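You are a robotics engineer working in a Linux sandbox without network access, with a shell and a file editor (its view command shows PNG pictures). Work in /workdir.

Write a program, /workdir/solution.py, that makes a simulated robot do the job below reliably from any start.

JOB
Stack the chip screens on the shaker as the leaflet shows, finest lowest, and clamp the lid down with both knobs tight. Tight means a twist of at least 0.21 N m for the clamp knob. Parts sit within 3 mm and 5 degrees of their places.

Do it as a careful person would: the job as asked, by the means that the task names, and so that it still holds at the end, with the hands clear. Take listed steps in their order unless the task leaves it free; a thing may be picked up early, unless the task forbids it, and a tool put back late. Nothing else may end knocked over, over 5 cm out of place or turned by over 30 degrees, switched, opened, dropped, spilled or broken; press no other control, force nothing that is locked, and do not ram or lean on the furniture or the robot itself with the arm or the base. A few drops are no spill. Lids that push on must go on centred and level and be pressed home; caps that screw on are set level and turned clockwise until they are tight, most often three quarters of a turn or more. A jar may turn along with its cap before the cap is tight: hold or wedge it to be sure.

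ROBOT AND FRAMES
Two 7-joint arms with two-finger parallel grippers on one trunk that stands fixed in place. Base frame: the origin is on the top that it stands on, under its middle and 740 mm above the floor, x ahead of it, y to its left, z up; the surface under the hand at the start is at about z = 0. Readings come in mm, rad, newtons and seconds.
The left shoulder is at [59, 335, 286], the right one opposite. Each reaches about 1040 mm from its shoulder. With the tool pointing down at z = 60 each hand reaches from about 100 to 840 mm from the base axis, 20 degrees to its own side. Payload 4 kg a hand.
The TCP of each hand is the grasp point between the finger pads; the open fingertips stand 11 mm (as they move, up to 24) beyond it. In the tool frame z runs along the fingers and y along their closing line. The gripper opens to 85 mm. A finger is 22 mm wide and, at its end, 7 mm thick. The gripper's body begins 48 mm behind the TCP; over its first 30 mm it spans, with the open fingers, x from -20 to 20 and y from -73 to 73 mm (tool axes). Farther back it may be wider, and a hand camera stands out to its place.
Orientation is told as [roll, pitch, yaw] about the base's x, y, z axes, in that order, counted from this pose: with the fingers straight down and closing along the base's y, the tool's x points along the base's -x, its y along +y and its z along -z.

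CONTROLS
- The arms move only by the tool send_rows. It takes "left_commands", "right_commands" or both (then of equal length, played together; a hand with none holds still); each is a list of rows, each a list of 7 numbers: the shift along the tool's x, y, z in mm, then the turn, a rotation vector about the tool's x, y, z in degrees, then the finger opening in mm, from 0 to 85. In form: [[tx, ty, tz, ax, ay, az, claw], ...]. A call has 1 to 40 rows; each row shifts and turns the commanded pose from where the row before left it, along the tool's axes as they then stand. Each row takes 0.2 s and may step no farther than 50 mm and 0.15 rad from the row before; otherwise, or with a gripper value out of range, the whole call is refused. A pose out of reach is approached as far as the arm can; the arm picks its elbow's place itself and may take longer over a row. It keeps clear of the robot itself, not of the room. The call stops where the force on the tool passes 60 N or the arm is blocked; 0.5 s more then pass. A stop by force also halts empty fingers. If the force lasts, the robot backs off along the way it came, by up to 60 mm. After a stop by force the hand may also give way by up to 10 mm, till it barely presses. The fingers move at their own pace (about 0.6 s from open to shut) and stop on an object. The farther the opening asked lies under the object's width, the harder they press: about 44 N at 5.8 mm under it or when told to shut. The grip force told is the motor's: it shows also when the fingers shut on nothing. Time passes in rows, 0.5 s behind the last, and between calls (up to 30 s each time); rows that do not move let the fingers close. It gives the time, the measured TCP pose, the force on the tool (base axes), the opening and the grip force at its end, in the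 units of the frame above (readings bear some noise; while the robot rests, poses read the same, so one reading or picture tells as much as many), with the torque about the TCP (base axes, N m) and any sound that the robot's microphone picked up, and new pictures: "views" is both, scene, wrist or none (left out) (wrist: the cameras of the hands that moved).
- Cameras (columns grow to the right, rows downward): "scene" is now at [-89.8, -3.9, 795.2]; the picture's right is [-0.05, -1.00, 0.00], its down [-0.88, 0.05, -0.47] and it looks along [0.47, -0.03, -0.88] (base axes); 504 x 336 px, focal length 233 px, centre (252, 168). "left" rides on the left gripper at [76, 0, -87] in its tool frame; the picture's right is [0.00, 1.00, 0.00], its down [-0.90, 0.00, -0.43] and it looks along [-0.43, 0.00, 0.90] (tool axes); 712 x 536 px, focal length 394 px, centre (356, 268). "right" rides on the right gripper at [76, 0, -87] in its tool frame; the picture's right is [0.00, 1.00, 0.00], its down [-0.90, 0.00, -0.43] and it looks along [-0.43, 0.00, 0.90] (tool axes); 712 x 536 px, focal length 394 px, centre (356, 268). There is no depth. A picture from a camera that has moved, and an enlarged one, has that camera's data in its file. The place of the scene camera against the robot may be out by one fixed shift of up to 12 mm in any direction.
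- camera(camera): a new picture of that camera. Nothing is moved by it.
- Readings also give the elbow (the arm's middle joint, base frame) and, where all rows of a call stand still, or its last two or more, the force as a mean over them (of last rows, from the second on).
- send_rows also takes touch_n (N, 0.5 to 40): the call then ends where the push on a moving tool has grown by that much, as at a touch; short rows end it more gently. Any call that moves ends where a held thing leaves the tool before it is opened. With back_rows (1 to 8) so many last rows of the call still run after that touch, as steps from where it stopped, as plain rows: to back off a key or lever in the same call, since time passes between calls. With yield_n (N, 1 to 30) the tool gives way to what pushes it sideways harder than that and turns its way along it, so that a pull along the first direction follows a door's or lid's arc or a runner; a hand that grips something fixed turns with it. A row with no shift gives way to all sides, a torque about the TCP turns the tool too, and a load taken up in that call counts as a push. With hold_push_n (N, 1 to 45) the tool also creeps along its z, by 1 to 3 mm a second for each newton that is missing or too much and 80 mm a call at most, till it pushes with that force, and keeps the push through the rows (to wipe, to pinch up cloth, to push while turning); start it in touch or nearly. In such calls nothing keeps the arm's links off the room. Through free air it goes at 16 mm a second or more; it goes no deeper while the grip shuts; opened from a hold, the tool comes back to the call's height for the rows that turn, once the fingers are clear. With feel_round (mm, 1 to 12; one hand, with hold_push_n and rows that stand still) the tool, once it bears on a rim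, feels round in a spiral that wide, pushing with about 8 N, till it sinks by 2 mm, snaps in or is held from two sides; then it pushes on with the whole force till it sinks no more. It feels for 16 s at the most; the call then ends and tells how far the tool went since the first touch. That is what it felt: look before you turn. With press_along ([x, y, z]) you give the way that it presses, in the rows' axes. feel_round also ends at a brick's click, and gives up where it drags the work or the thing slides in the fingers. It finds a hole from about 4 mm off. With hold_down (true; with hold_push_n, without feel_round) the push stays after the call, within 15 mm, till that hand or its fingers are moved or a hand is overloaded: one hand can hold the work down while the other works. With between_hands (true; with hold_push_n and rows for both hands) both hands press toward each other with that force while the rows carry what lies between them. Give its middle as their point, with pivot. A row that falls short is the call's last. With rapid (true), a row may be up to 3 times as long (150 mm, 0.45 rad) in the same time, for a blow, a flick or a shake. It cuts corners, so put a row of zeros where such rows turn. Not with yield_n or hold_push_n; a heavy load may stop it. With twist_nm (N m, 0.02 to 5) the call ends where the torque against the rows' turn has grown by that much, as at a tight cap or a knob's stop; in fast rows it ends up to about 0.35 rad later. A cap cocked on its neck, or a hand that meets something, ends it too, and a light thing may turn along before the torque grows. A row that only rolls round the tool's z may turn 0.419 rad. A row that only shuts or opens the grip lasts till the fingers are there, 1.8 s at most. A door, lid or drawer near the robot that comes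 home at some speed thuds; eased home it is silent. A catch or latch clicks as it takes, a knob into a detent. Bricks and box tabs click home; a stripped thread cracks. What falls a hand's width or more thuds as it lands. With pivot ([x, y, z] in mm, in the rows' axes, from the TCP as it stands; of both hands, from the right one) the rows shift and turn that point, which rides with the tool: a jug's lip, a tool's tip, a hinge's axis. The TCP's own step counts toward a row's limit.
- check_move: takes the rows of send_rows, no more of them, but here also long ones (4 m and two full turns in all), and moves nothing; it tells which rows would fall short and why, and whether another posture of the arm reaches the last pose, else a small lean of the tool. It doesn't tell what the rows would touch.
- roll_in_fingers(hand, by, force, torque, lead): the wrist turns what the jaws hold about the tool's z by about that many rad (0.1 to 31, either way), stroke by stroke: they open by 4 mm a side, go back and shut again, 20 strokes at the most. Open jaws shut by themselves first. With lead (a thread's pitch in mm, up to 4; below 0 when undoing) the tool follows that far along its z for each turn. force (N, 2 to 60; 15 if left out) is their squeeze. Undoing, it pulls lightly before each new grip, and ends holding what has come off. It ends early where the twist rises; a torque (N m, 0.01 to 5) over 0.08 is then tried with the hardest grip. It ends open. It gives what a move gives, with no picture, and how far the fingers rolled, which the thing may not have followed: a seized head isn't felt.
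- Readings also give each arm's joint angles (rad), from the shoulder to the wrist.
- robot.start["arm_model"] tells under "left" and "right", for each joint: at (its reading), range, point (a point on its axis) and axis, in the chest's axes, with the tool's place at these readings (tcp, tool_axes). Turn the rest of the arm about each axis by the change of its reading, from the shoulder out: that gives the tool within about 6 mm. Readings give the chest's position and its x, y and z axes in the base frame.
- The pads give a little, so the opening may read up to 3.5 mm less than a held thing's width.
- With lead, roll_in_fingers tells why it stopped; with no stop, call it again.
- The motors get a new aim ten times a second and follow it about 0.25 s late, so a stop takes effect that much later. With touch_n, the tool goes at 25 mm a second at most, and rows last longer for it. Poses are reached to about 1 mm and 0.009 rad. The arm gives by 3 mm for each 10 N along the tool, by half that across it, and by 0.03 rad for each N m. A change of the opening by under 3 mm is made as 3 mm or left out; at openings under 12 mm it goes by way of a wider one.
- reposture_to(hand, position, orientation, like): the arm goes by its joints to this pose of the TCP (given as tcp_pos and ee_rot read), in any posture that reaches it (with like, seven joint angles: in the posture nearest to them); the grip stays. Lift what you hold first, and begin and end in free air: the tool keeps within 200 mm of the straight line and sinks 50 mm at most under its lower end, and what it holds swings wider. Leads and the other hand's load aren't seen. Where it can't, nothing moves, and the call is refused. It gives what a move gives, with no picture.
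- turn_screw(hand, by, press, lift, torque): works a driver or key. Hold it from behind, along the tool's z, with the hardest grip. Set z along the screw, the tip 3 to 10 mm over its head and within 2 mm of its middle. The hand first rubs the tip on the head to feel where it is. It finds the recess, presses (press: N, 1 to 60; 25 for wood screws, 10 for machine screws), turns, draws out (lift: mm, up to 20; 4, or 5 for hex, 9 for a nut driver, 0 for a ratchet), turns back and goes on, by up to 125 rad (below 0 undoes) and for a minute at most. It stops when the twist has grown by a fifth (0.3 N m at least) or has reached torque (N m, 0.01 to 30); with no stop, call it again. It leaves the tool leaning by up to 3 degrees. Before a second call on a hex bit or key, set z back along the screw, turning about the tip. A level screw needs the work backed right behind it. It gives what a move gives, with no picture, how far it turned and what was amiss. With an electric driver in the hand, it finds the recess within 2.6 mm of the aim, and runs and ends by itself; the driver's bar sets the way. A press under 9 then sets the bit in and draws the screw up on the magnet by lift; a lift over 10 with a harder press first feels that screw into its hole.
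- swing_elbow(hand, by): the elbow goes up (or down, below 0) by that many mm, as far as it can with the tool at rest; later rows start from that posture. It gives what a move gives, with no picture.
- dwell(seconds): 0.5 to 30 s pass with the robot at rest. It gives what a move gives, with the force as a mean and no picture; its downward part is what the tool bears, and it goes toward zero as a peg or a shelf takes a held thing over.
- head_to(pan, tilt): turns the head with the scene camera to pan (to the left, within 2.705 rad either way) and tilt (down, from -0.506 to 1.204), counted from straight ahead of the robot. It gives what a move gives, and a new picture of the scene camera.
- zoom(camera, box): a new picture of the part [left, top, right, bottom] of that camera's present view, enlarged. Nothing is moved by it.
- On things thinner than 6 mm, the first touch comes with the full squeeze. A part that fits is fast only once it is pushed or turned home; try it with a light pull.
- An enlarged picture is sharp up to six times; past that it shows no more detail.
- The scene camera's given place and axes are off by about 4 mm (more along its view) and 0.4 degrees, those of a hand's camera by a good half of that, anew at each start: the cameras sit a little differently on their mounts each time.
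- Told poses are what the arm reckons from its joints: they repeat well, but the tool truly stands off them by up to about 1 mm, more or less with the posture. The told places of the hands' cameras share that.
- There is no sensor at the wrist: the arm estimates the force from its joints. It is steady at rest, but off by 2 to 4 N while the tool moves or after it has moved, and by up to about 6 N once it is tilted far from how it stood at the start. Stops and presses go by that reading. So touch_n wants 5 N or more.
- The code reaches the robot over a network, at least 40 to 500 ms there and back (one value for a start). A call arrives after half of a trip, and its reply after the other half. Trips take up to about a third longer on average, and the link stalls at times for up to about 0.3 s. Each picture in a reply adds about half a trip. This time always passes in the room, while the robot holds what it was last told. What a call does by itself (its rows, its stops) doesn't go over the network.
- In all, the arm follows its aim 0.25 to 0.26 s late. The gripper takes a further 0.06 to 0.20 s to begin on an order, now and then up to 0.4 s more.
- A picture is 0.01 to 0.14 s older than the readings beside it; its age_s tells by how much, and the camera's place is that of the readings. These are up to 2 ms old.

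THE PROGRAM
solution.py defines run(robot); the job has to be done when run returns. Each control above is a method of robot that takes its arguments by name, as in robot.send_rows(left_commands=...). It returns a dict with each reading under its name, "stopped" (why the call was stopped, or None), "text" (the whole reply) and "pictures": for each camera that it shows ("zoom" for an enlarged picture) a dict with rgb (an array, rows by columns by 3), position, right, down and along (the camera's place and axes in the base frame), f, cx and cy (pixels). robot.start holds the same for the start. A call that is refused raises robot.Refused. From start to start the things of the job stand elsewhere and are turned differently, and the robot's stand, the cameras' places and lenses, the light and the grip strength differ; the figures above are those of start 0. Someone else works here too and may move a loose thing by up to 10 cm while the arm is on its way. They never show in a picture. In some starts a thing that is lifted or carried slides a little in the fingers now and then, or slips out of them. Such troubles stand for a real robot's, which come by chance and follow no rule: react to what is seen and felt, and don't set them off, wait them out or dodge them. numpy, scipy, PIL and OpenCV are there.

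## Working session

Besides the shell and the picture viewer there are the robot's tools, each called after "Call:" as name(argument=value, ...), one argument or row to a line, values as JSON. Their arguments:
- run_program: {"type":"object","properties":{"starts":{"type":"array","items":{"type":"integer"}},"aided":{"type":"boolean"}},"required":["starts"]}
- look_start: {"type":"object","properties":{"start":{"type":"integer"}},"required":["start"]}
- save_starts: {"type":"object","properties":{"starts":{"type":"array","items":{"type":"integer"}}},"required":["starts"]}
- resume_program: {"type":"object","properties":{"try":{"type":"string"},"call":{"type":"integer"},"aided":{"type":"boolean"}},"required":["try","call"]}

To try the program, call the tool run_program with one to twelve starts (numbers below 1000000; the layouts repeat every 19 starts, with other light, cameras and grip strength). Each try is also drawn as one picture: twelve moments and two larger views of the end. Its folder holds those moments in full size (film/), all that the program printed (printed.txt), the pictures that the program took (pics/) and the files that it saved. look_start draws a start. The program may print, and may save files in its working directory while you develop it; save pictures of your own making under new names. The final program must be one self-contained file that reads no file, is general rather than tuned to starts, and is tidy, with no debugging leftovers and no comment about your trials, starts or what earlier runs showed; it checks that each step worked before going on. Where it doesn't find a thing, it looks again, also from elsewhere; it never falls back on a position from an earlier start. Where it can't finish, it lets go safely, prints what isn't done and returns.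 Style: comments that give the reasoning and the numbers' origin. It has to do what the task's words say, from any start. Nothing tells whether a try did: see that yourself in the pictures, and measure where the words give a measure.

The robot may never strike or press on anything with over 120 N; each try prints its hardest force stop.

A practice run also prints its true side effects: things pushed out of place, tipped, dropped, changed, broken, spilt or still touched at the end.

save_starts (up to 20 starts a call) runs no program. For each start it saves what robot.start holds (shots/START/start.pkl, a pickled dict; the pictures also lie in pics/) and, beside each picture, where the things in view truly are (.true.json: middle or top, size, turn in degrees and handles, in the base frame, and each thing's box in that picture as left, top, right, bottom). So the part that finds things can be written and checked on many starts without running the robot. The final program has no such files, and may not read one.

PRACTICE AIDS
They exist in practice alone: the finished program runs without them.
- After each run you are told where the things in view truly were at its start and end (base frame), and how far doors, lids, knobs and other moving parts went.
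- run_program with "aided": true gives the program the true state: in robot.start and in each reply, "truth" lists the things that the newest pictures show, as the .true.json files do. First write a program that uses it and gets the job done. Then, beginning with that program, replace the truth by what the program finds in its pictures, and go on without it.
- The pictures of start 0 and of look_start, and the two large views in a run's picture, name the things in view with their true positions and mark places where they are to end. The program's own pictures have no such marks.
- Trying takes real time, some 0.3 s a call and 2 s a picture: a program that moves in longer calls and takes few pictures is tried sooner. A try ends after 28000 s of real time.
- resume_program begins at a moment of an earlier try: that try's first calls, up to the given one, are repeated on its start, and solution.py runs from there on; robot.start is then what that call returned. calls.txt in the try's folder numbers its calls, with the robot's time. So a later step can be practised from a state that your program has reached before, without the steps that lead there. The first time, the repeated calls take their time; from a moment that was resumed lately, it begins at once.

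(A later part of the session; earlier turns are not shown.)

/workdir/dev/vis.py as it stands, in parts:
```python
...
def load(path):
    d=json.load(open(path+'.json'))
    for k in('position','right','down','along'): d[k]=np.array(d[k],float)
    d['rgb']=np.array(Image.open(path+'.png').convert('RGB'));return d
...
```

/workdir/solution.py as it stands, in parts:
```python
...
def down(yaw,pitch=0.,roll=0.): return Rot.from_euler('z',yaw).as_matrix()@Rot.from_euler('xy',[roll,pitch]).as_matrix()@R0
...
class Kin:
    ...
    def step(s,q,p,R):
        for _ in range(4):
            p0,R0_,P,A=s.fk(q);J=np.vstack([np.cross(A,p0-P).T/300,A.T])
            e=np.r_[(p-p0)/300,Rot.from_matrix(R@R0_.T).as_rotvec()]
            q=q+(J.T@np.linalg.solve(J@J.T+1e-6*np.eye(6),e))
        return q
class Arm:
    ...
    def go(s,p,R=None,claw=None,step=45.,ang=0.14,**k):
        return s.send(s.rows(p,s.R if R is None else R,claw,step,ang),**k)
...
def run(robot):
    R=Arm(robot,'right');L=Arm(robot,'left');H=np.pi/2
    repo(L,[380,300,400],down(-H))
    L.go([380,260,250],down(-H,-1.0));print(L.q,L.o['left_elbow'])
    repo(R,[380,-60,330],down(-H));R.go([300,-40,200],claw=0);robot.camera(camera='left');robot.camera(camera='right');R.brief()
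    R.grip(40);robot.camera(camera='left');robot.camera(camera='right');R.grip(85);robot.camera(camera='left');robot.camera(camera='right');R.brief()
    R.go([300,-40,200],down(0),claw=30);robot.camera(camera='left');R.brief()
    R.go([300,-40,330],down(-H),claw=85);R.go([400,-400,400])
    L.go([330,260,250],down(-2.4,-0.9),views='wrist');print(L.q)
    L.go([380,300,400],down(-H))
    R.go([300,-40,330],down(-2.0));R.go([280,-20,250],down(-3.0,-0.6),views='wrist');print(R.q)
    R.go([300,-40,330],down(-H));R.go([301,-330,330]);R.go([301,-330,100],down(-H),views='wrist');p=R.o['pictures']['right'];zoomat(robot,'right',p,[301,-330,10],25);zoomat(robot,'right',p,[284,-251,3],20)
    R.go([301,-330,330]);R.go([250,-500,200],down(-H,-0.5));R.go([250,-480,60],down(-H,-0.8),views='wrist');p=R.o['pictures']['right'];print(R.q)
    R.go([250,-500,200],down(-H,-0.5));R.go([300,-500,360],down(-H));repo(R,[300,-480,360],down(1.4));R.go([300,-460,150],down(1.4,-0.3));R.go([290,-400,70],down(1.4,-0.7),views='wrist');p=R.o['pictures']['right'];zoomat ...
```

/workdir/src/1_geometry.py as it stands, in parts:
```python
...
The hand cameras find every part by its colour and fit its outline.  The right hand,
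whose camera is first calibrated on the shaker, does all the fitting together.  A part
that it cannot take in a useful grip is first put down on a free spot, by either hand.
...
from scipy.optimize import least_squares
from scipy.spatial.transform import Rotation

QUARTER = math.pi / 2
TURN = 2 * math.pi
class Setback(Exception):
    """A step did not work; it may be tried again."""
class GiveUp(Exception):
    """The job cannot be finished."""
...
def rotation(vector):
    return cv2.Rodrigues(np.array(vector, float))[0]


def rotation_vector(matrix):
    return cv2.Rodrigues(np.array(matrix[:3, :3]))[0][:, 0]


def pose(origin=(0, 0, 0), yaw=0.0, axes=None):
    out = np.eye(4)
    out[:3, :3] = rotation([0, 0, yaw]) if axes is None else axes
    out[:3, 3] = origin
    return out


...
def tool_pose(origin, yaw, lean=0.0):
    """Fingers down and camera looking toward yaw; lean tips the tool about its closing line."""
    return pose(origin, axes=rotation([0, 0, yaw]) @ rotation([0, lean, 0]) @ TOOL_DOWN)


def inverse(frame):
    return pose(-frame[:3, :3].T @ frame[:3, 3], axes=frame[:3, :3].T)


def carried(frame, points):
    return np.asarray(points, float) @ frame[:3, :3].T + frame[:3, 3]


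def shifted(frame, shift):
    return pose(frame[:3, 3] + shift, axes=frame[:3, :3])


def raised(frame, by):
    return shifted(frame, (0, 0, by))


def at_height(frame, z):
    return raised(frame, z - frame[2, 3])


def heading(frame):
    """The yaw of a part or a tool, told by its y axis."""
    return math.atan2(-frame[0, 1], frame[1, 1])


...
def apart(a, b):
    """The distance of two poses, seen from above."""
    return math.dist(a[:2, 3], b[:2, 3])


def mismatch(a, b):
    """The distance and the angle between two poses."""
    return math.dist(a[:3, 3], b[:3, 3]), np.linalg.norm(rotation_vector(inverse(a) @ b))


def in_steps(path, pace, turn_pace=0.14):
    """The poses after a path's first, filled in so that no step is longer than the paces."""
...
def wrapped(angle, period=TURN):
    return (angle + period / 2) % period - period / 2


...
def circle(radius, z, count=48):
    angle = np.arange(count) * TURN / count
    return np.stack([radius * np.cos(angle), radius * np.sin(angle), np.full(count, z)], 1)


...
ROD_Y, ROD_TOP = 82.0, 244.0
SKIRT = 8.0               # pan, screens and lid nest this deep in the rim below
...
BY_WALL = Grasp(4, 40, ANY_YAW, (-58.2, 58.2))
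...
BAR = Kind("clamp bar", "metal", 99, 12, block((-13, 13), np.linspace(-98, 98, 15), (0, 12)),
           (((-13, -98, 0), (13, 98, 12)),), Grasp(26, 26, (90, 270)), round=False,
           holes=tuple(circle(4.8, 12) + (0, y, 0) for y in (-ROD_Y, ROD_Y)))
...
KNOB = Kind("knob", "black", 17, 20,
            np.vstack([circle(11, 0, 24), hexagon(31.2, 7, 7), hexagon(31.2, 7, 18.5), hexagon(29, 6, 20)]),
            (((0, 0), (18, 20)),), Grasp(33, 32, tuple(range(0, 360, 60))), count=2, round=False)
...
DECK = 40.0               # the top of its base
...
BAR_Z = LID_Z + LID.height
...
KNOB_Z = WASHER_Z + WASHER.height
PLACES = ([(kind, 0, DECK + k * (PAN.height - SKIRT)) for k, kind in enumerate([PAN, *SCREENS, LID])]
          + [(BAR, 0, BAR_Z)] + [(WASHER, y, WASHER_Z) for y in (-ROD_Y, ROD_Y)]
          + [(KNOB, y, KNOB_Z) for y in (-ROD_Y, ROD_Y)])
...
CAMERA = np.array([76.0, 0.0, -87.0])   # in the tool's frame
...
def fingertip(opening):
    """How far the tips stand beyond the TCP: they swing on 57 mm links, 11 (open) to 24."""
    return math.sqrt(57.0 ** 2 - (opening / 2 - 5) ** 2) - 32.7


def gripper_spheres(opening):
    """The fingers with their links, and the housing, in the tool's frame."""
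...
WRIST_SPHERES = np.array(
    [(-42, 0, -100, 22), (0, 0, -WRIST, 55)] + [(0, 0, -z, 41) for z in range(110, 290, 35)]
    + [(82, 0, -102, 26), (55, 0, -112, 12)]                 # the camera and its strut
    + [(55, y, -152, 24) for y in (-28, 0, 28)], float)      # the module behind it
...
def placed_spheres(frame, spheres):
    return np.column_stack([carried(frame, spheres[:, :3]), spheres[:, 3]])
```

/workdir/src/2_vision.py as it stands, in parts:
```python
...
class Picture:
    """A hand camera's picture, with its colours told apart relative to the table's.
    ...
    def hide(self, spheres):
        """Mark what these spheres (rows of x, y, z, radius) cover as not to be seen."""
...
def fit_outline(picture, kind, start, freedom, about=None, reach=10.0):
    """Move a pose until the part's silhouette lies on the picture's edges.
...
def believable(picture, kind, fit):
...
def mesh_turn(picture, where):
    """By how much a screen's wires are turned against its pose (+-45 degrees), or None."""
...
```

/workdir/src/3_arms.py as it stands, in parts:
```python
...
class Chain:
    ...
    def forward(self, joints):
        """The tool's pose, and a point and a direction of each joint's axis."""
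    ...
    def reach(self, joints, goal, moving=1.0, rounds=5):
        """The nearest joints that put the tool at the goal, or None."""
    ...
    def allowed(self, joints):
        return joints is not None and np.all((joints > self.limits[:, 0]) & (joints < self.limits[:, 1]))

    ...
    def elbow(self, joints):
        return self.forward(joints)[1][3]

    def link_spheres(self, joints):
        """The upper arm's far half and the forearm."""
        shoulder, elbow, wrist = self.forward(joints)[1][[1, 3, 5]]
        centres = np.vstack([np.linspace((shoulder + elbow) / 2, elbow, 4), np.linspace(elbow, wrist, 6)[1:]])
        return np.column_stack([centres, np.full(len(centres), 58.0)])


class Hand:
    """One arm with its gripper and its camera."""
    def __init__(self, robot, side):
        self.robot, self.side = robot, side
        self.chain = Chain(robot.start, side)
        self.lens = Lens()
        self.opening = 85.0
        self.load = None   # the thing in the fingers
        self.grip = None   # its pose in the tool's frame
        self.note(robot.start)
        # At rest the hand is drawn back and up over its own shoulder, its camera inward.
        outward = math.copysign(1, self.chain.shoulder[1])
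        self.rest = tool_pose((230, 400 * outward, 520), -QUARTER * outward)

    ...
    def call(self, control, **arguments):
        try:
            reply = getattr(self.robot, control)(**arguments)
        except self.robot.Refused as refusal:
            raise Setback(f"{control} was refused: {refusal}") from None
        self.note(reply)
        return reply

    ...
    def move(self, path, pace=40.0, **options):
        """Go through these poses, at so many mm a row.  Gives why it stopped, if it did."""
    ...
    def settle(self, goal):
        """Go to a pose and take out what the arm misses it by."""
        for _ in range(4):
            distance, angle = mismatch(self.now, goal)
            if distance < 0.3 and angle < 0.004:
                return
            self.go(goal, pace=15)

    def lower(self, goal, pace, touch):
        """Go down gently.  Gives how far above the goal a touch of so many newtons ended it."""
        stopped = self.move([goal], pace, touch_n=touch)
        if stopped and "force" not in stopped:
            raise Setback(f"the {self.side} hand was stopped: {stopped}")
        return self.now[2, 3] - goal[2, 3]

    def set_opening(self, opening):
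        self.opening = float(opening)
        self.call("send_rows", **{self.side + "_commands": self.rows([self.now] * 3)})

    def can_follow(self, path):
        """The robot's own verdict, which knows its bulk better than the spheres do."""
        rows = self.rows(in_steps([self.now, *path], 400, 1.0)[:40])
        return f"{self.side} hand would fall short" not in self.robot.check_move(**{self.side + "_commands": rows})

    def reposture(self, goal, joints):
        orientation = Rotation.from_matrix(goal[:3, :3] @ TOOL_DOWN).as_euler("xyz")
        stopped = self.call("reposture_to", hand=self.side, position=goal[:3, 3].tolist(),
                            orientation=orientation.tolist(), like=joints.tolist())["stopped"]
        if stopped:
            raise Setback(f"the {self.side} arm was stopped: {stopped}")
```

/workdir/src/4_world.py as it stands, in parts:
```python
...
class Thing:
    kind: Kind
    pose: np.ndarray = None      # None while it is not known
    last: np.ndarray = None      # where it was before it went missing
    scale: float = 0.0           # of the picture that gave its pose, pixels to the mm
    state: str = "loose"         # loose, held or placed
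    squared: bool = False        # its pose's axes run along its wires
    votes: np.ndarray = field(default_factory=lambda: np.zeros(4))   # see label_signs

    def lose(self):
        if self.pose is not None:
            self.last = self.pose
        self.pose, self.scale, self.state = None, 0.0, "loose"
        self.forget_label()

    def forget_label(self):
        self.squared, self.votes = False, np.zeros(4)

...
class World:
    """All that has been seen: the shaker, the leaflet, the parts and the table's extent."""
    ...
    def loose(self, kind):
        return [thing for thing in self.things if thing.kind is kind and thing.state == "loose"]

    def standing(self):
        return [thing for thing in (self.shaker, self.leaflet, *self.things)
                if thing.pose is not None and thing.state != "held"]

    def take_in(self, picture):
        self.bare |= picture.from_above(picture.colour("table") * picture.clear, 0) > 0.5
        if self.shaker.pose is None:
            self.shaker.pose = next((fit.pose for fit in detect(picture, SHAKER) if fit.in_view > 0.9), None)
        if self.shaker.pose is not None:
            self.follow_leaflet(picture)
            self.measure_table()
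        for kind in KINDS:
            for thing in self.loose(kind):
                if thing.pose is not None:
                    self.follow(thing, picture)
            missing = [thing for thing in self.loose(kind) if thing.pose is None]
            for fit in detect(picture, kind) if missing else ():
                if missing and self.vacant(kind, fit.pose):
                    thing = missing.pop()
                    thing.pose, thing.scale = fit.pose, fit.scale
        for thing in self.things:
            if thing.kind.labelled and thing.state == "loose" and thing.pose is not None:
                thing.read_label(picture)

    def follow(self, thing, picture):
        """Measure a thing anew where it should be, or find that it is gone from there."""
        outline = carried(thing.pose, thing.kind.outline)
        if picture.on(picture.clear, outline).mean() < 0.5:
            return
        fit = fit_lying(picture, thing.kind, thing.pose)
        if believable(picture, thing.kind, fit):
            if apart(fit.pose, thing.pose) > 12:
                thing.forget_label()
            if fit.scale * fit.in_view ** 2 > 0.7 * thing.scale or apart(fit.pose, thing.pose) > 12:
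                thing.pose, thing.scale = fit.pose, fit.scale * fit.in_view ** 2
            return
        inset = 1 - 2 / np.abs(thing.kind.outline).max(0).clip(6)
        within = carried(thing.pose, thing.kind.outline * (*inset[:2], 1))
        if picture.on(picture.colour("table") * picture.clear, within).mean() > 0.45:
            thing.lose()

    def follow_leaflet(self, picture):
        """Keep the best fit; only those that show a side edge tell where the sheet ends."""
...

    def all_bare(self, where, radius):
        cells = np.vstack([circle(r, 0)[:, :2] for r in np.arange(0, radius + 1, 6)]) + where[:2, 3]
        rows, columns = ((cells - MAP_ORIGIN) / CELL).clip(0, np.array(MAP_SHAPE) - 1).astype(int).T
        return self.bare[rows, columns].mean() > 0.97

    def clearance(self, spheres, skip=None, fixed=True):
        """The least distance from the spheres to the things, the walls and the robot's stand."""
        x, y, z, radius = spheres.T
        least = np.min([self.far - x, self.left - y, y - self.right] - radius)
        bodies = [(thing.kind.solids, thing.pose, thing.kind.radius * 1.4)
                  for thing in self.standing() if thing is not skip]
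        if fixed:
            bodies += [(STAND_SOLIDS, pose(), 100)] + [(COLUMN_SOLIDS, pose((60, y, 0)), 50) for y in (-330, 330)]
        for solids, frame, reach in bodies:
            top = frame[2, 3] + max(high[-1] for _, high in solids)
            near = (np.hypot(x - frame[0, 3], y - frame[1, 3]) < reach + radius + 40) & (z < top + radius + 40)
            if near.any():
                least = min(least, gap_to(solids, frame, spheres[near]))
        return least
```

```bash
cd /workdir; python3 - <<'E'
s=open('/workdir/src/4_world.py').read()
s=s.replace("def clearance(self, spheres, skip=None, fixed=True):","def clearance(self, spheres, skip=None):")
s=s.replace('''        if fixed:
            bodies += [(STAND''','''        bodies += [(STAND''')
s=s.replace('''    scale: float = 0.0           # of the picture that gave its pose, pixels to the mm
''','''    scale: float = 0.0           # of the picture that gave its pose, pixels to the mm
    in_sight: bool = False       # it showed in the last picture
''')
s=s.replace('''            for thing in self.loose(kind):
                if thing.pose is not None:
''','''            for thing in self.loose(kind):
                thing.in_sight = False
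                if thing.pose is not None:
''')
s=s.replace("thing.pose, thing.scale = fit.pose, fit.scale\n","thing.pose, thing.scale, thing.in_sight = fit.pose, fit.scale * fit.in_view ** 2, True\n")
s=s.replace('''        if believable(picture, thing.kind, fit):
            if apart(fit.pose, thing.pose) > 12:
                thing.forget_label()
            if fit.scale * fit.in_view ** 2 > 0.7 * thing.scale or apart(fit.pose, thing.pose) > 12:
''','''        if believable(picture, thing.kind, fit):
            # From afar, a camera that is not calibrated may be out by 12 mm.
            thing.in_sight, moved = True, apart(fit.pose, thing.pose) > 13
            if moved:
                thing.forget_label()
            if moved or fit.scale * fit.in_view ** 2 > 0.6 * thing.scale:
''')
s=s.replace('''            if thing.kind.labelled and thing.state == "loose" and thing.pose is not None:''','''            if thing.kind.labelled and thing.state == "loose" and thing.in_sight:''')
open('/workdir/src/4_world.py','w').write(s)
E
cat > src/5_planner.py <<'E'


# ---------------------------------------------------------------- planning moves

HOVER = 110.0                  # from here a grasp is looked at before the hand goes in
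CARRY_LEVELS = (58, 140, 262)  # of a load's underside: just over the deck, between, over the rods
TRAVEL_LEVELS = (110, 210, 310)   # of an empty hand's TCP; the last clears rods and leaflet


def backed(tool, by):
    return tool @ pose((0, 0, -by))


def bulk(opening, kind=None, grip=None):
    """Spheres in the tool's frame for the hand and what it holds."""
    spheres = [WRIST_SPHERES, gripper_spheres(opening)]
    if kind:
        points = carried(grip, kind.outline[::1 + len(kind.outline) // 90])
        spheres.append(np.column_stack([points, np.zeros(len(points))]))
    return np.vstack(spheres)


def grasps(kind, lean):
    """Poses of the tool in a part's frame; a leaning one is raised to keep its tips as high."""
    tip, tools = fingertip(kind.grasp.width), []
    for yaw, offset, side in itertools.product(kind.grasp.yaws, kind.grasp.offsets, {-lean, lean}):
        tool = tool_pose((0, 0, 0), math.radians(yaw), side) @ pose((4 * np.sign(side), offset, 7 - tip))
        lowest = carried(tool, [(-11, 0, tip), (11, 0, tip)])[:, 2].min()
        tools.append(raised(tool, kind.grasp.height - tip - lowest))
    return tools


def ways(start, end, level):
    """Paths from start to end, shortest first: up to the level, across while turning, then in.

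    Some come in sideways from a point short of the end, and rise only there.
    """
    low = max(level, start[2, 3])
    high = max(low, end[2, 3])
    first, last = np.append(start[:2, 3], low), np.append(end[:2, 3], high)
    tracks = [([first, last], [])]
    for distance, bearing in itertools.product((110, 165), np.radians((0, 25, -25, 60, -60, 90, -90))):
        via = np.array([last[0] - distance * math.cos(bearing), last[1] + distance * math.sin(bearing), low])
        inward = [np.append(via[:2], high), last]
        tracks += [([first, via], inward), ([first, np.array([via[0], first[1], low]), via], inward)]
    tracks.sort(key=lambda track: np.linalg.norm(np.diff(np.array(track[0] + track[1])[:, :2], axis=0), axis=1).sum())
    short = wrapped(heading(end) - heading(start))
    for turn in (short, short - math.copysign(TURN, short)):
        rest = rotation_vector(start[:3, :3].T @ rotation([0, 0, -turn]) @ end[:3, :3])
        for across, inward in tracks:
            # Three poses to a leg keep each turn under half a circle.
            points = np.vstack([across[:1], *(np.linspace(a, b, 4)[1:] for a, b in zip(across, across[1:]))])
            covered = np.cumsum(np.append(0, np.linalg.norm(np.diff(points, axis=0), axis=1) + 0.01))
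            yield ([start] + [pose(point, axes=rotation([0, 0, turn * share]) @ start[:3, :3] @ rotation(rest * share))
                              for point, share in zip(points, covered / covered[-1])]
                   + [pose(point, axes=end[:3, :3]) for point in inward] + [end])


@dataclass
class Plan:
    hand: Hand
    grasp: np.ndarray   # the tool's pose in the part's frame
    goal: np.ndarray    # the part's pose at the end


class Planner:
    """Checks an arm's moves against the world, with the other arm at rest."""

    def __init__(self, world, hands):
        self.world = world
        self.other = {hand: other.spheres(other.chain.upright(other.rest))
                      for hand, other in zip(hands, hands[::-1])}

    def gap(self, hand, spheres, skip=None):
        if np.min(spheres[:, 2] - spheres[:, 3]) < 0:
            return -1.0
        other = self.other[hand]
        near = spheres[np.abs(spheres[:, 1] - other[:, 1].mean()) < 260]
        between = cdist(near[:, :3], other[:, :3]) - near[:, 3:] - other[:, 3] - 25
        return min(self.world.clearance(spheres, skip), between.min(initial=math.inf))

    def room(self, hand, path, spheres, skip=None):
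        """The least distance between the hand and anything else along a path."""
        poses = [path[0]] + in_steps(path, 12)
        return self.gap(hand, np.vstack([placed_spheres(frame, spheres) for frame in poses]), skip)

    def postures(self, hand, joints, path):
        """The joints at the end of a path, or None if the arm cannot follow it freely."""
        links = []
        for frame in in_steps(path, 40):
            joints = hand.chain.reach(joints, frame)
            if not hand.chain.allowed(joints):
                return None
            links.append(hand.chain.link_spheres(joints))
        return joints if self.gap(hand, np.vstack(links)) > 15 else None

    def route(self, hand, joints, start, end, spheres, level, skip=None, ending=None):
        """A free path at this level, or None.  ending tells which last joints will do."""
        margin = min(12, *(self.room(hand, [frame], spheres, skip) - 1 for frame in (start, end)))
        tried = 0
        for path in ways(start, end, level):
            if self.room(hand, path, spheres, skip) < margin:
                continue
            last = self.postures(hand, joints, path)
            if last is not None and (ending is None or ending(last)):
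                return path
            tried += 1
        return None

    def carry_route(self, hand, joints, start, thing, grip, goal, levels=CARRY_LEVELS):
        """A path for a held part to just over its goal, as low as can be: it may slip."""
        tool = goal @ inverse(grip)
        end = raised(tool, self.headroom(thing.kind, goal))
        spheres = bulk(thing.kind.grasp.width, thing.kind, grip)

        def ending(last):
            return self.postures(hand, last, [end, tool]) is not None

        for level in levels:
            path = self.route(hand, joints, start, end, spheres, level + tool[2, 3] - goal[2, 3], thing, ending)
            if path:
                return path
        return None

    @staticmethod
    def headroom(kind, goal):
        """How far above its goal a part is free of what it goes into or onto."""
        if goal[2, 3] < DECK / 2:
            return CARRY_LEVELS[0]
        return SKIRT + 14 if goal[2, 3] < BAR_Z else ROD_TOP + 12 - goal[2, 3]

    def stance(self, hand, tool, opening, back, skip):
        """A score for going straight in to a tool pose from so far back, or None."""
        path = [backed(tool, back), tool]
        joints = [hand.chain.upright(frame) for frame in path]
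        if joints[0] is None or joints[1] is None:
            return None
        room = self.room(hand, path, bulk(opening), skip)
        if room < 4 or self.gap(hand, hand.chain.link_spheres(joints[1])) < 15:
            return None
        # Room round the hand counts most, then room in the wrist's and the elbow's ranges.
        return min(room, 20) - 6 * max(abs(joints[1][6]) - 1.8, 0) - 20 * max(joints[1][3] - 2.2, 0)

    def transfer(self, hand, thing, lean, goals, barred):
        """The best way for a hand to bring a thing to one of these poses, or None."""
        opening = thing.kind.grasp.opening
        takes = []
        for grasp in grasps(thing.kind, lean):
            tool = thing.pose @ grasp
            if not any(mismatch(tool, other) < (12, 0.3) and mismatch(tool, other)[1] < 0.3 for other in barred):
                score = self.stance(hand, tool, opening, HOVER, thing)
                if score is not None:
                    takes.append((score, grasp))
        options, scores = [], {}
        for (score, grasp), (rank, goal) in itertools.product(takes, goals):
            tool = goal @ grasp
            key = tuple(np.round(np.append(tool[:3, 3], tool[:3, :3] * 20)))
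            if key not in scores:
                scores[key] = self.stance(hand, tool, opening, 40, thing)
            if scores[key] is not None:
                turn = abs(wrapped(heading(goal) - heading(thing.pose)))
                options.append((score + scores[key] + rank - 2 * turn, grasp, goal))
        options.sort(key=lambda option: -option[0])
        for level, (_, grasp, goal) in itertools.product(CARRY_LEVELS, options[:1] + options[1::max(1, len(options) // 12)][:5]):
            lifted = raised(thing.pose, CARRY_LEVELS[0]) @ grasp
            joints = hand.chain.upright(lifted)
            if joints is not None and self.carry_route(hand, joints, lifted, thing, inverse(grasp), goal, [level]):
                return Plan(hand, grasp, goal)
        return None

    def free_spots(self, kind, shoulder, near, skip):
        """Bare places that the arm at this shoulder reaches well, nearest to a pose first."""
        spots = [pose((x, y, 0)) for x in range(170, 560, 30) for y in range(-760, 460, 30)
                 if 290 + kind.radius < math.dist((x, y), shoulder[:2]) < 620]
        spots.sort(key=lambda spot: apart(spot, near))
        body = np.array([(0, 0, 0, kind.radius + 25.0), (0, 0, 90, 85)])
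        found = []
        for spot in spots:
            if (all(apart(spot, other) > 70 for other in found) and self.world.all_bare(spot, kind.radius + 10)
                    and self.world.clearance(placed_spheres(spot, body), skip) > 0):
                found.append(spot)
        return found
E
sed -i 's/^from scipy.spatial.transform import Rotation/from scipy.spatial.distance import cdist\nfrom scipy.spatial.transform import Rotation/' src/1_geometry.py
cat > src/6_job.py <<'E'


# ---------------------------------------------------------------- the job

PITCH = 1.25   # of the M8 rods
TIGHT = 0.4    # N m: the 0.21 asked for, and twice the 0.1 that the wrist's estimate may be out


class Job:
    def __init__(self, robot):
        self.robot, self.world = robot, World()
        self.left, self.right = self.hands = Hand(robot, "left"), Hand(robot, "right")
        self.planner = Planner(self.world, self.hands)
        self.fitted = []    # the things in their places, in the order of PLACES
        self.tight = False
        self.barred = []    # grasps that have failed

    # ---- moving an empty hand

    def travel(self, hand, goal, opening=85):
        """Take an empty hand to a pose, after putting the other to rest."""
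        other = self.left if hand is self.right else self.right
        if goal is not hand.rest and mismatch(other.now, other.rest)[0] > 20:
            self.travel(other, other.rest)
        upright = hand.chain.upright(goal)
        if upright is None:
            raise Setback(f"the {hand.side} hand cannot reach there")
        spheres = np.vstack([bulk(opening), gripper_spheres(hand.opening)])
        hand.opening = float(opening)

        def ending(joints):
            return math.dist(hand.chain.elbow(joints), hand.chain.elbow(upright)) < 90

        for level in TRAVEL_LEVELS:
            path = self.planner.route(hand, hand.joints, hand.now, goal, spheres, level, ending=ending)
            if path:
                return hand.go(*path[1:])
        # Straight moves would wind the arm up, so it goes by its joints, over everything.
        for height in (370, 330):
            high = at_height(goal, max(goal[2, 3], height))
            joints = hand.chain.upright(high)
            if joints is not None:
                hand.move([at_height(hand.now, max(hand.now[2, 3], height))])
                if hand.now[2, 3] < 320:
                    break
                hand.reposture(high, joints)
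                return hand.go(goal)
        raise Setback(f"no way for the {hand.side} hand")

    # ---- looking

    def picture(self, hand, data=None):
        data = data or self.robot.camera(camera=hand.side)["pictures"][hand.side]
        picture = Picture(data, hand.lens)
        hand.lens.tint = picture.tint
        other = self.left if hand is self.right else self.right
        fingers = placed_spheres(hand.now, gripper_spheres(hand.width) + (0, 0, 0, 2))
        picture.hide(np.vstack([fingers, other.spheres()]))
        return picture

    def look(self, hand, data=None):
        picture = self.picture(hand, data)
        self.world.take_in(picture)
        return picture

    def look_from(self, views):
        """Take a picture from the first of these tool poses that a hand gets to."""
        for hand, view in itertools.product((self.right, self.left), views):
            joints = hand.chain.upright(view)
            if joints is None or abs(joints[6]) > 2.7 or self.planner.gap(hand, hand.spheres(joints)) < 20:
                continue
            try:
                self.travel(hand, view)
            except Setback as setback:
                print(setback)
                continue
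            return self.look(hand)
        return None

    def look_at(self, point, height, yaw):
        """Look down on a point, as near as can be toward this yaw."""
        turns = np.radians((0, 45, -45, 90, -90, 135, -135, 180))
        return self.look_from([tool_pose((*point[:2], height), yaw + turn) @ pose((short, 0, 0))
                               for short in (0.1 * height, 0.4 * height) for turn in turns])

    def search(self, found, last=None):
        """Look over the table until found() holds: first where the thing last was."""
        if last is not None:
            for height, yaw in ((260, 0), (320, QUARTER), (320, -QUARTER)):
                if not found():
                    self.look_at(last[:2, 3], height, yaw)
        for sweep, yaw in enumerate((-QUARTER, QUARTER, 0, math.pi)):
            done = []
            while not found():
                # The table's known stretch grows with each picture.
                points = [(x, y) for x in ((330,) if sweep < 2 else (170, 480))
                          for y in np.arange(self.world.right + 130, self.world.left - 120, 20)
                          if all(math.dist((x, y), other) > 240 for other in done)]
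                if not points:
                    break
                done.append(min(points, key=lambda point: self.world.seen_share(point) + abs(point[1] - self.right.now[1, 3]) / 4000))
                self.look_at(done[-1], 380 if sweep < 2 else 320, yaw)
        return found()

    def find(self, thing):
        if not self.search(lambda: thing.pose is not None, thing.last):
            raise GiveUp(f"the {thing.kind.name} is nowhere to be seen")

    def find_label(self, thing):
        """Look at a screen from above for its wires, then at each side not yet seen."""
        if not thing.squared:
            self.look_at(thing.pose[:2, 3], 170, 0)
        tried = []
        while thing.pose is not None and not thing.label_known:
            sides = [heading(thing.pose) + quarter * QUARTER for quarter in range(4) if thing.votes[quarter] == 0]
            sides = [side for side in sides if all(abs(wrapped(side - other)) > 0.5 for other in tried)]
            if not sides:
                return
            tried.append(min(sides, key=lambda side: abs(wrapped(side - heading(self.right.now)))))
            self.look_from([tool_pose((*thing.pose[:2, 3], height), tried[-1] + aslant) @ pose((short, 0, 0))
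                            for height, short in ((130, 120), (220, 170), (130, 75), (310, 220))
                            for aslant in (0, 0.45, -0.45)])

    def calibrate(self):
        """Circle over the shaker with the right camera; from two sides it is right over a rod."""
        hand, pictures = self.right, []
        for height, yaw, back in ((300, -90, 0), (450, -45, 0), (300, 0, 0), (300, 90, 0), (300, 180, 0), (150, 0, 120)):
            shaker = self.world.shaker.pose
            view = shaker @ tool_pose((0, 0, height), math.radians(yaw)) @ pose((back + ROD_Y - CAMERA[0], 0, 0))
            joints = hand.chain.upright(view)
            if joints is None or self.planner.gap(hand, hand.spheres(joints)) < 10:
                continue
            self.travel(hand, view)
            pictures.append(self.look(hand))
        if len(pictures) < 3:
            raise Setback("too few views of the shaker")
        lens, shaker, misfit = calibrate(pictures, self.world.shaker.pose)
        print("calibrated", lens.mount[:3, 3].round(2), (1000 * rotation_vector(lens.mount)).round(1), round(lens.zoom, 4), shaker[:2, 3].round(2), round(heading(shaker), 4), round(misfit, 2), len(pictures))  # DEBUG
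        if misfit > 0.8:
            raise Setback("the shaker's pictures do not agree")
        lens.tint, hand.lens, self.world.shaker.pose = hand.lens.tint, lens, shaker
        for thing in self.world.things:
            thing.scale /= 2
        self.world.leaflet_score = 0.0
        for picture in pictures:
            self.world.follow_leaflet(picture)

    # ---- handling a part

    def holds(self, hand):
        return abs(hand.width - hand.load.kind.grasp.width) < (2.8 if hand.load.kind.grasp is BY_WALL else 4.5)

    def check_hold(self, hand, stopped=None):
        thing = hand.load
        thing.pose = hand.now @ hand.grip
        if hand.width < 1.5 or (stopped and "left" in stopped and not self.holds(hand)):
            thing.lose()
            hand.load = None
            raise Setback(f"the {thing.kind.name} slipped out ({stopped})")
        if stopped:
            raise Setback(f"the {thing.kind.name} was stopped: {stopped}")

    def pick(self, hand, thing, grasp):
        planned, name = thing.pose, thing.kind.name
        self.travel(hand, backed(planned @ grasp, HOVER), thing.kind.grasp.opening)
        # Someone may move the part at any time, so it is looked at twice on the way in.
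        for back in (HOVER, 45):
            if back < HOVER:
                hand.go(backed(thing.pose @ grasp, back))
            self.look(hand)
            if back == HOVER and not thing.in_sight:
                thing.lose()
            if thing.pose is None or apart(thing.pose, planned) > 15 or mismatch(thing.pose, planned)[1] > 0.25:
                raise Setback(f"the {name} is not where it was")
            tool = thing.pose @ grasp
            if self.planner.room(hand, [hand.now, tool], bulk(hand.opening), thing) < 2:
                raise Setback(f"something is in the way of the {name}")
            if back == HOVER and not hand.can_follow([tool, raised(tool, CARRY_LEVELS[0])]):
                self.barred.append(tool)
                raise Setback(f"the robot cannot take the {name} that way")
        hand.settle(backed(tool, 20))
        if hand.lower(tool, 4, 8) > 3:
            self.barred.append(tool)
            raise Setback(f"the fingers met something at the {name}")
        before = hand.now
        hand.set_opening(0)
        hand.load, hand.grip = thing, inverse(before) @ thing.pose
        if not self.holds(hand):
            width, hand.load = hand.width, None
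            hand.set_opening(thing.kind.grasp.opening)
            raise Setback(f"the grip on the {name} reads {width} mm")
        thing.state = "held"
        self.check_hold(hand, hand.move([raised(hand.now, CARRY_LEVELS[0])], 15))
        self.measure_grip(hand)

    def measure_grip(self, hand):
        """Fit the held part's pose in the fingers: as it was, or slid and swung between the pads."""
        thing, picture = hand.load, self.picture(hand)
        self.check_hold(hand)
        pads = hand.now @ pose((0, 0, 17))
        depth = 0.6 if hand is self.right else 3
        fit = fit_outline(picture, thing.kind, thing.pose, (3, 3, depth, 0.015, 0.015, 0.05), pads, 5)
        slid = max((fit_outline(picture, thing.kind, pads @ pose(axes=rotation((0, swing, 0))) @ inverse(pads) @ thing.pose,
                                (10, 3, 10, 0.1, 0.3, 0.1), pads, 12) for swing in (0, -0.25, 0.25)), key=lambda fit: fit.merit)
        old = hand.grip  # DEBUG
        for f in (fit, slid):  # DEBUG
            g = inverse(hand.now) @ f.pose  # DEBUG
            print("   grip", thing.kind.name, hand.width, (g[:3, 3] - old[:3, 3]).round(1), np.degrees(rotation_vector(g @ inverse(old))).round(1), "s%.2f v%.2f e%.2f" % (f.support, f.in_view, f.error))  # DEBUG
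        if slid.merit > fit.merit + 0.15:
            fit = slid
        if fit.support < 0.5:
            raise Setback(f"the {thing.kind.name} does not show as it should in the fingers")
        thing.pose = fit.pose
        if thing.kind.labelled:
            turn = mesh_turn(picture, thing.pose)
            print("   mesh", turn)  # DEBUG
            thing.pose = thing.pose @ pose(yaw=turn or 0)
        hand.grip = inverse(hand.now) @ thing.pose

    def carry(self, hand, goal):
        thing = hand.load
        path = self.planner.carry_route(hand, hand.joints, hand.now, thing, hand.grip, goal)
        if path is None or not hand.can_follow(path[1:]):
            raise Setback(f"no way to carry the {thing.kind.name}")
        self.check_hold(hand, hand.move(path[1:], 30))
        if mismatch(hand.now, path[-1])[0] > 10:
            raise Setback(f"the {thing.kind.name} was not carried all the way")

    def set_down(self, hand, goal, play=0.0):
        """Lower the held part to its goal; a touch may come `play` early, as on a thread."""
        thing = hand.load
        headroom = self.planner.headroom(thing.kind, goal)
        # Should it catch on an edge, it is tried again a little to each side.
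        for aside in ((0, 0), (0, 0), (1, 0), (-1, 0), (0, 1), (0, -1), (1.5, 1.5), (-1.5, -1.5), (1.5, -1.5), (-1.5, 1.5)):
            hand.settle(raised(goal @ inverse(hand.grip), headroom))
            self.measure_grip(hand)
            tool = shifted(goal @ inverse(hand.grip), (*aside, 0))
            if self.planner.room(hand, [raised(tool, headroom), tool], bulk(hand.width), thing) < 0:
                raise Setback(f"the {thing.kind.name} has swung too far in the fingers")
            hand.settle(raised(tool, headroom - 7 if headroom != CARRY_LEVELS[0] else 10))
            early = hand.lower(raised(tool, -3), 1.5, 6) - 3
            print("   set down", thing.kind.name, aside, round(early, 1), (hand.now[:2, 3] - tool[:2, 3]).round(1), hand.force)  # DEBUG
            self.check_hold(hand)
            if early < play + 2.5 or goal[2, 3] < DECK / 2:
                return
        hand.go(raised(tool, headroom), pace=10)
        raise Setback(f"the {thing.kind.name} does not go into its place")

    def let_go(self, hand, state):
        thing, hand.load = hand.load, None
        thing.state, thing.scale = state, 0.0
        hand.set_opening(thing.kind.grasp.opening)
        hand.go(backed(hand.now, 30), raised(backed(hand.now, 30), 60), pace=20)

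    def inspect(self, hand, thing, goal, aside=4.0):
        """Measure a fitted part from where the hand stands."""
        freedom = (aside, aside, 6, 0.03, 0.03, 0 if thing.kind.round else 0.3)
        picture = self.picture(hand)
        fit = max((fit_outline(picture, thing.kind, goal @ pose(yaw=turn), freedom, reach=5)
                   for turn in ((-0.35, 0, 0.35) if thing.kind is KNOB else (0,))), key=lambda fit: fit.merit)
        if thing.kind.labelled:
            fit.pose = fit.pose @ pose(yaw=mesh_turn(picture, fit.pose) or 0)
        print("   inspect", thing.kind.name, (fit.pose[:3, 3] - goal[:3, 3]).round(1), np.degrees(rotation_vector(fit.pose @ inverse(goal))).round(1), "s%.2f v%.2f e%.2f" % (fit.support, fit.in_view, fit.error))  # DEBUG
        return fit

    # ---- the steps

    def relay(self, thing):
        """Put a part where the right hand can take it with the fingers straight down."""
        spots = self.planner.free_spots(thing.kind, self.right.chain.shoulder, thing.pose, thing)
        goals = [(-2 * k, pose(spot[:3, 3], heading(thing.pose) + turn))
                 for k, spot in enumerate(spots[:5]) for turn in np.radians((0, 60, -60, 120, -120))]
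        for lean, hand in itertools.product((0, 0.15, 0.3, 0.45, 0.6), (self.right, self.left)):
            plan = self.planner.transfer(hand, thing, lean, goals, self.barred)
            if plan:
                print("   relay", hand.side, lean, thing.pose[:2, 3].round(), plan.goal[:2, 3].round())  # DEBUG
                self.pick(hand, thing, plan.grasp)
                self.carry(hand, plan.goal)
                self.set_down(hand, plan.goal)
                thing.pose = plan.goal
                self.let_go(hand, "loose")
                self.look(hand)
                return
        raise Setback(f"no hand can take the {thing.kind.name}")

    def fit(self, kind, y, z):
        """Bring a part of this kind to its place.  Gives it, or None if it was only brought nearer."""
        hand, place = self.right, self.world.shaker.pose @ pose((0, y, z))
        thing = min(self.world.loose(kind), key=lambda thing: math.inf if thing.pose is None else apart(thing.pose, place))
        self.find(thing)
        if kind.labelled:
            self.find_label(thing)
            if thing.pose is None:
                raise Setback(f"the {kind.name} is not where it was")
        yaws = (0,) if kind.labelled else (0, 180) if kind is BAR else range(0, 360, 30)
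        plan = self.planner.transfer(hand, thing, 0, [(0, place @ pose(yaw=math.radians(yaw))) for yaw in yaws], self.barred)
        if plan is None:
            return self.relay(thing)
        print("fit", kind.name, thing.pose[:2, 3].round(1), round(math.degrees(heading(thing.pose))), thing.votes if kind.labelled else "", "tool yaw", round(math.degrees(heading(thing.pose @ plan.grasp))), round(math.degrees(heading(plan.goal @ plan.grasp))))  # DEBUG
        self.pick(hand, thing, plan.grasp)
        self.carry(hand, plan.goal)
        self.set_down(hand, plan.goal, 8.5 if kind is KNOB else 0)
        if kind is KNOB:
            start = thing.pose[2, 3]
            hand.load, thing.state = None, "placed"
            self.turn(thing, (start - KNOB_Z - 1.0) / PITCH)
            return thing
        thing.pose = plan.goal
        self.let_go(hand, "placed")
        self.inspect(hand, thing, plan.goal)
        return thing

    def turn(self, knob, turns):
        """Screw down the knob between the fingers.  Gives whether it has come tight."""
        hand, tight = self.right, False
        while turns > 0.05 and not tight:
            part = min(turns, 2)
            reply = hand.call("roll_in_fingers", hand=hand.side, by=part * TURN, force=15, torque=TIGHT, lead=PITCH)
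            hand.opening = hand.width
            rolled = reply["fingers rolled"] / TURN
            tight = "torque" in (reply["stopped"] or "")
            turns -= max(rolled, 0.1)
            knob.pose = pose((*knob.pose[:2, 3], knob.pose[2, 3] - rolled * PITCH), heading(hand.now))
            print("   rolled", round(rolled, 2), reply["stopped"], knob.pose[2, 3].round(1), hand.now[:3, 3], reply["right_torque"], reply["t"], hand.joints[6])  # DEBUG
            if reply["stopped"] and not tight:
                raise Setback(f"turning a knob: {reply['stopped']}")
            hand.settle(knob.pose @ tool_pose((0, 0, KNOB.grasp.height), 0))
        hand.go(raised(hand.now, 70), pace=20)
        self.inspect(hand, knob, knob.pose, 0.5)
        return tight

    def regrip(self, knob):
        hand = self.right
        tools = [knob.pose @ grasp for grasp in grasps(KNOB, 0)]
        joints = [hand.chain.upright(tool) for tool in tools]
        tool = min(zip(tools, joints), key=lambda pair: 9 if pair[1] is None else abs(pair[1][6] + 1.2))[0]
        self.travel(hand, raised(tool, 70), KNOB.grasp.opening)
        fit = self.inspect(hand, knob, knob.pose, 0.5)
        if fit.support > 0.6:
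            tool = tool @ pose(yaw=-wrapped(heading(fit.pose) - heading(knob.pose), TURN / 6))
        hand.settle(raised(tool, 30))
        if hand.lower(tool, 4, 8) > 3:
            raise Setback("the fingers met something at a knob")

    def clamp(self):
        """The bar rocks on the lid's boss, so the knobs go down by turns, half a turn each."""
        in_a_row = 0
        for knob in itertools.islice(itertools.cycle(self.fitted[-2:]), 24):
            self.regrip(knob)
            in_a_row = in_a_row + 1 if self.turn(knob, 2 / 3) else 0
            if in_a_row == 3:
                return True
        return False

    def recover(self):
        for hand in self.hands:
            if hand.load:
                raise GiveUp("holding")
            if hand.now[2, 3] < 300:
                hand.move([raised(hand.now, 80)], 20)

    def persist(self, step, *arguments):
        """Try a step until it gives a result."""
        for _ in range(10):
            try:
                result = step(*arguments)
                if result:
                    return result
            except Setback as setback:
                print(f"Setback: {setback}")
                self.recover()
        raise GiveUp("too many setbacks")

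    def do(self):
        for hand in self.hands:
            self.look(hand, self.robot.start["pictures"].get(hand.side))
        if not self.search(lambda: self.world.shaker.pose is not None):
            raise GiveUp("the shaker is nowhere to be seen")
        self.persist(lambda: self.calibrate() or True)
        for thing in (self.world.leaflet, *self.world.things):
            self.find(thing)
        print("found", [(t.kind.name, *t.pose[:2, 3].round().tolist()) for t in self.world.standing()], self.world.left, self.world.right, self.world.far)  # DEBUG
        for place in PLACES:
            self.fitted.append(self.persist(self.fit, *place))
        self.tight = self.persist(self.clamp)


def run(robot):
    job = Job(robot)
    try:
        job.do()
    except GiveUp as reason:
        print(f"Not finished: {reason}")
E
python3 - <<'E'
s=open('/workdir/src/4_world.py').read()
s=s.replace('''    def all_bare(self, where, radius):
        cells = np.vstack([circle(r, 0)[:, :2] for r in np.arange(0, radius + 1, 6)]) + where[:2, 3]
        rows, columns = ((cells - MAP_ORIGIN) / CELL).clip(0, np.array(MAP_SHAPE) - 1).astype(int).T
        return self.bare[rows, columns].mean() > 0.97
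''','''    def seen_share(self, point, radius=250):
        """How much of the table round a point has been seen to be bare."""
        cells = np.vstack([circle(r, 0)[:, :2] for r in np.linspace(0, radius, 12)]) + point[:2]
        rows, columns = ((cells - MAP_ORIGIN) / CELL).clip(0, np.array(MAP_SHAPE) - 1).astype(int).T
        return self.bare[rows, columns].mean()
''')
open('/workdir/src/4_world.py','w').write(s)
s=open('/workdir/src/5_planner.py').read()
s=s.replace("self.world.all_bare(spot, kind.radius + 10)","self.world.seen_share(spot[:2, 3], kind.radius + 10) > 0.97")
s=s.replace("if not any(mismatch(tool, other) < (12, 0.3) and mismatch(tool, other)[1] < 0.3 for other in barred):","if not any(np.all(np.less(mismatch(tool, other), (25, 0.3))) for other in barred):")
s=s.replace("        tried = 0\n","").replace("            tried += 1\n","")
open('/workdir/src/5_planner.py','w').write(s)
E
cat > build.sh <<'E'
#!/bin/bash
# build.sh [final]: join the pieces; "final" drops the DEBUG lines
cd /workdir
if [ "$1" = final ]; then cat src/[0-9]_*.py | grep -v '# DEBUG$' > solution.py; else cat src/[0-9]_*.py $1 > solution.py; fi
python3 -m py_compile solution.py && wc -l solution.py
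E
chmod +x build.sh; ./build.sh
```

```text
1588 solution.py
```

Call:
run_program(
  starts=[1],
)

```text
start 1: the program ran to its end; ended at 0 s after 0 calls; force stops 0; side effects: none; picture: runs/013_start1/film.png
truly, at the start (base frame, mm): catch pan middle [546.0, 64.0, 18.0], turned 104.0 degrees; blue screen middle [193.0, -586.0, 18.0], turned 29.0 degrees; green screen middle [304.0, 16.0, 18.0], turned -72.0 degrees; yellow screen middle [400.0, -574.0, 18.0], turned -99.0 degrees; red screen middle [207.0, 220.0, 18.0], turned -124.0 degrees; screen lid middle [428.0, -377.0, 15.0], turned 81.0 degrees; clamp bar middle [200.0, -118.0, 6.0], turned 90.0 degrees; nylon washer middle [284.0, -251.0, 3.0], turned -4.0 degrees; nylon washer middle [318.0, -115.0, 3.0], turned 37.0 degrees; clamp knob middle [120.0, -253.0, 10.0], turned -29.0 degrees; clamp knob middle [301.0, -330.0, 10.0], turned -111.0 degrees; leaflet middle [634.0, -385.0, 133.0], turned -90.0 degrees
truly, at the end (base frame, mm): catch pan middle [546.0, 64.0, 18.0], turned 104.0 degrees; blue screen middle [193.0, -586.0, 18.0], turned 29.0 degrees; green screen middle [304.0, 16.0, 18.0], turned -72.0 degrees; yellow screen middle [400.0, -574.0, 18.0], turned -99.0 degrees; red screen middle [207.0, 220.0, 18.0], turned -124.0 degrees; screen lid middle [428.0, -377.0, 15.0], turned 81.0 degrees; clamp bar middle [200.0, -118.0, 6.0], turned 90.0 degrees; nylon washer middle [284.0, -251.0, 3.0], turned -4.0 degrees; nylon washer middle [318.0, -115.0, 3.0], turned 37.0 degrees; clamp knob middle [120.0, -253.0, 10.0], turned -29.0 degrees; clamp knob middle [301.0, -330.0, 10.0], turned -111.0 degrees; leaflet middle [634.0, -385.0, 133.0], turned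 -90.0 degrees
Setback: the left hand cannot reach there
Setback: the left hand cannot reach there
Setback: the left hand cannot reach there
Setback: the left hand cannot reach there
Setback: the left hand cannot reach there
Setback: the left hand cannot reach there
Setback: the left hand cannot reach there
Setback: the left hand cannot reach there
Setback: the left hand cannot reach there
Setback: the left hand cannot reach there
Not finished: too many setbacks
```

```bash
cd /workdir; wc -l src/*; cat > /tmp/k.py <<'E'
import sys;sys.path.insert(0,'/workdir/dev')
from lib import *
class R: pass
r=R();r.start=pickle.load(open('/workdir/shots/1/start.pkl','rb'))
for side in('left','right'):
    h=Hand(r,side);sg=1 if side=='left' else -1
    print(h.chain.upper,h.chain.lower,h.chain.forward(h.joints)[0][:3,3]-h.now[:3,3])
    for p in((230,400,520),(230,400,470),(250,400,440),(280,400,450),(250,400,400)):
        q=h.chain.upright(tool_pose((p[0],p[1]*sg,p[2]),-sg*QUARTER));print(side,p,q,None if q is None else h.chain.elbow(q))
    print([h.chain.upright(tool_pose((400,330*sg,200),np.radians(y))) for y in(0,45,90,180,-90)])
E
python3 /tmp/k.py
```

```text
  272 src/1_geometry.py
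  422 src/2_vision.py
  167 src/3_arms.py
  154 src/4_world.py
  180 src/5_planner.py
  393 src/6_job.py
 1588 total
420.76803585823853 314.38610020164697 [-0.07  0.22  0.24]
left (230, 400, 520) None None
left (230, 400, 470) [-0.4  -0.28  0.    1.56 -0.    1.86 -1.17] [-50.37 289.29 689.82]
left (250, 400, 440) [-0.36 -0.26  0.    1.65 -0.    1.75 -1.21] [-41.81 297.35 692.79]
left (280, 400, 450) [-0.31 -0.19  0.    1.56 -0.    1.76 -1.26] [-15.59 311.05 699.32]
left (250, 400, 400) [-0.36 -0.27  0.    1.78 -0.    1.63 -1.21] [-46.16 295.71 691.54]
[None, array([-0.  ,  0.21,  0.  ,  2.  , -0.  ,  0.93,  2.36]), array([-0.  ,  0.21,  0.  ,  2.  , -0.  ,  0.93,  1.58]), array([-0.  ,  0.21,  0.  ,  2.  , -0.  ,  0.93,  0.  ]), array([-0.  ,  0.21,  0.  ,  2.  , -0.  ,  0.93, -1.57])]
420.84343882256263 314.42235925582645 [ 0.49  0.3  -0.03]
right (230, 400, 520) None None
right (230, 400, 470) [-0.4  -0.28  0.    1.56  0.    1.86 -1.17] [ -50.55 -289.46  689.79]
right (250, 400, 440) [-0.36 -0.26  0.    1.65  0.    1.75 -1.21] [ -41.96 -297.49  692.76]
right (280, 400, 450) [-0.31 -0.19  0.    1.56  0.    1.76 -1.26] [ -15.7  -311.13  699.3 ]
right (250, 400, 400) [-0.36 -0.27  0.    1.78  0.    1.63 -1.21] [ -46.31 -295.85  691.51]
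[None, array([-0.  ,  0.21,  0.  ,  2.  ,  0.  ,  0.93, -2.35]), array([-0.  ,  0.21,  0.  ,  2.  ,  0.  ,  0.93, -1.57]), array([-0.  ,  0.21,  0.  ,  2.  ,  0.  ,  0.93,  0.  ]), array([-0.  ,  0.21,  0.  ,  2.  ,  0.  ,  0.93,  1.57])]
```

```bash
cd /workdir; sed -i 's/(230, 400 \* outward, 520)/(250, 400 * outward, 440)/' src/3_arms.py; ./build.sh
```

```text
1588 solution.py
```

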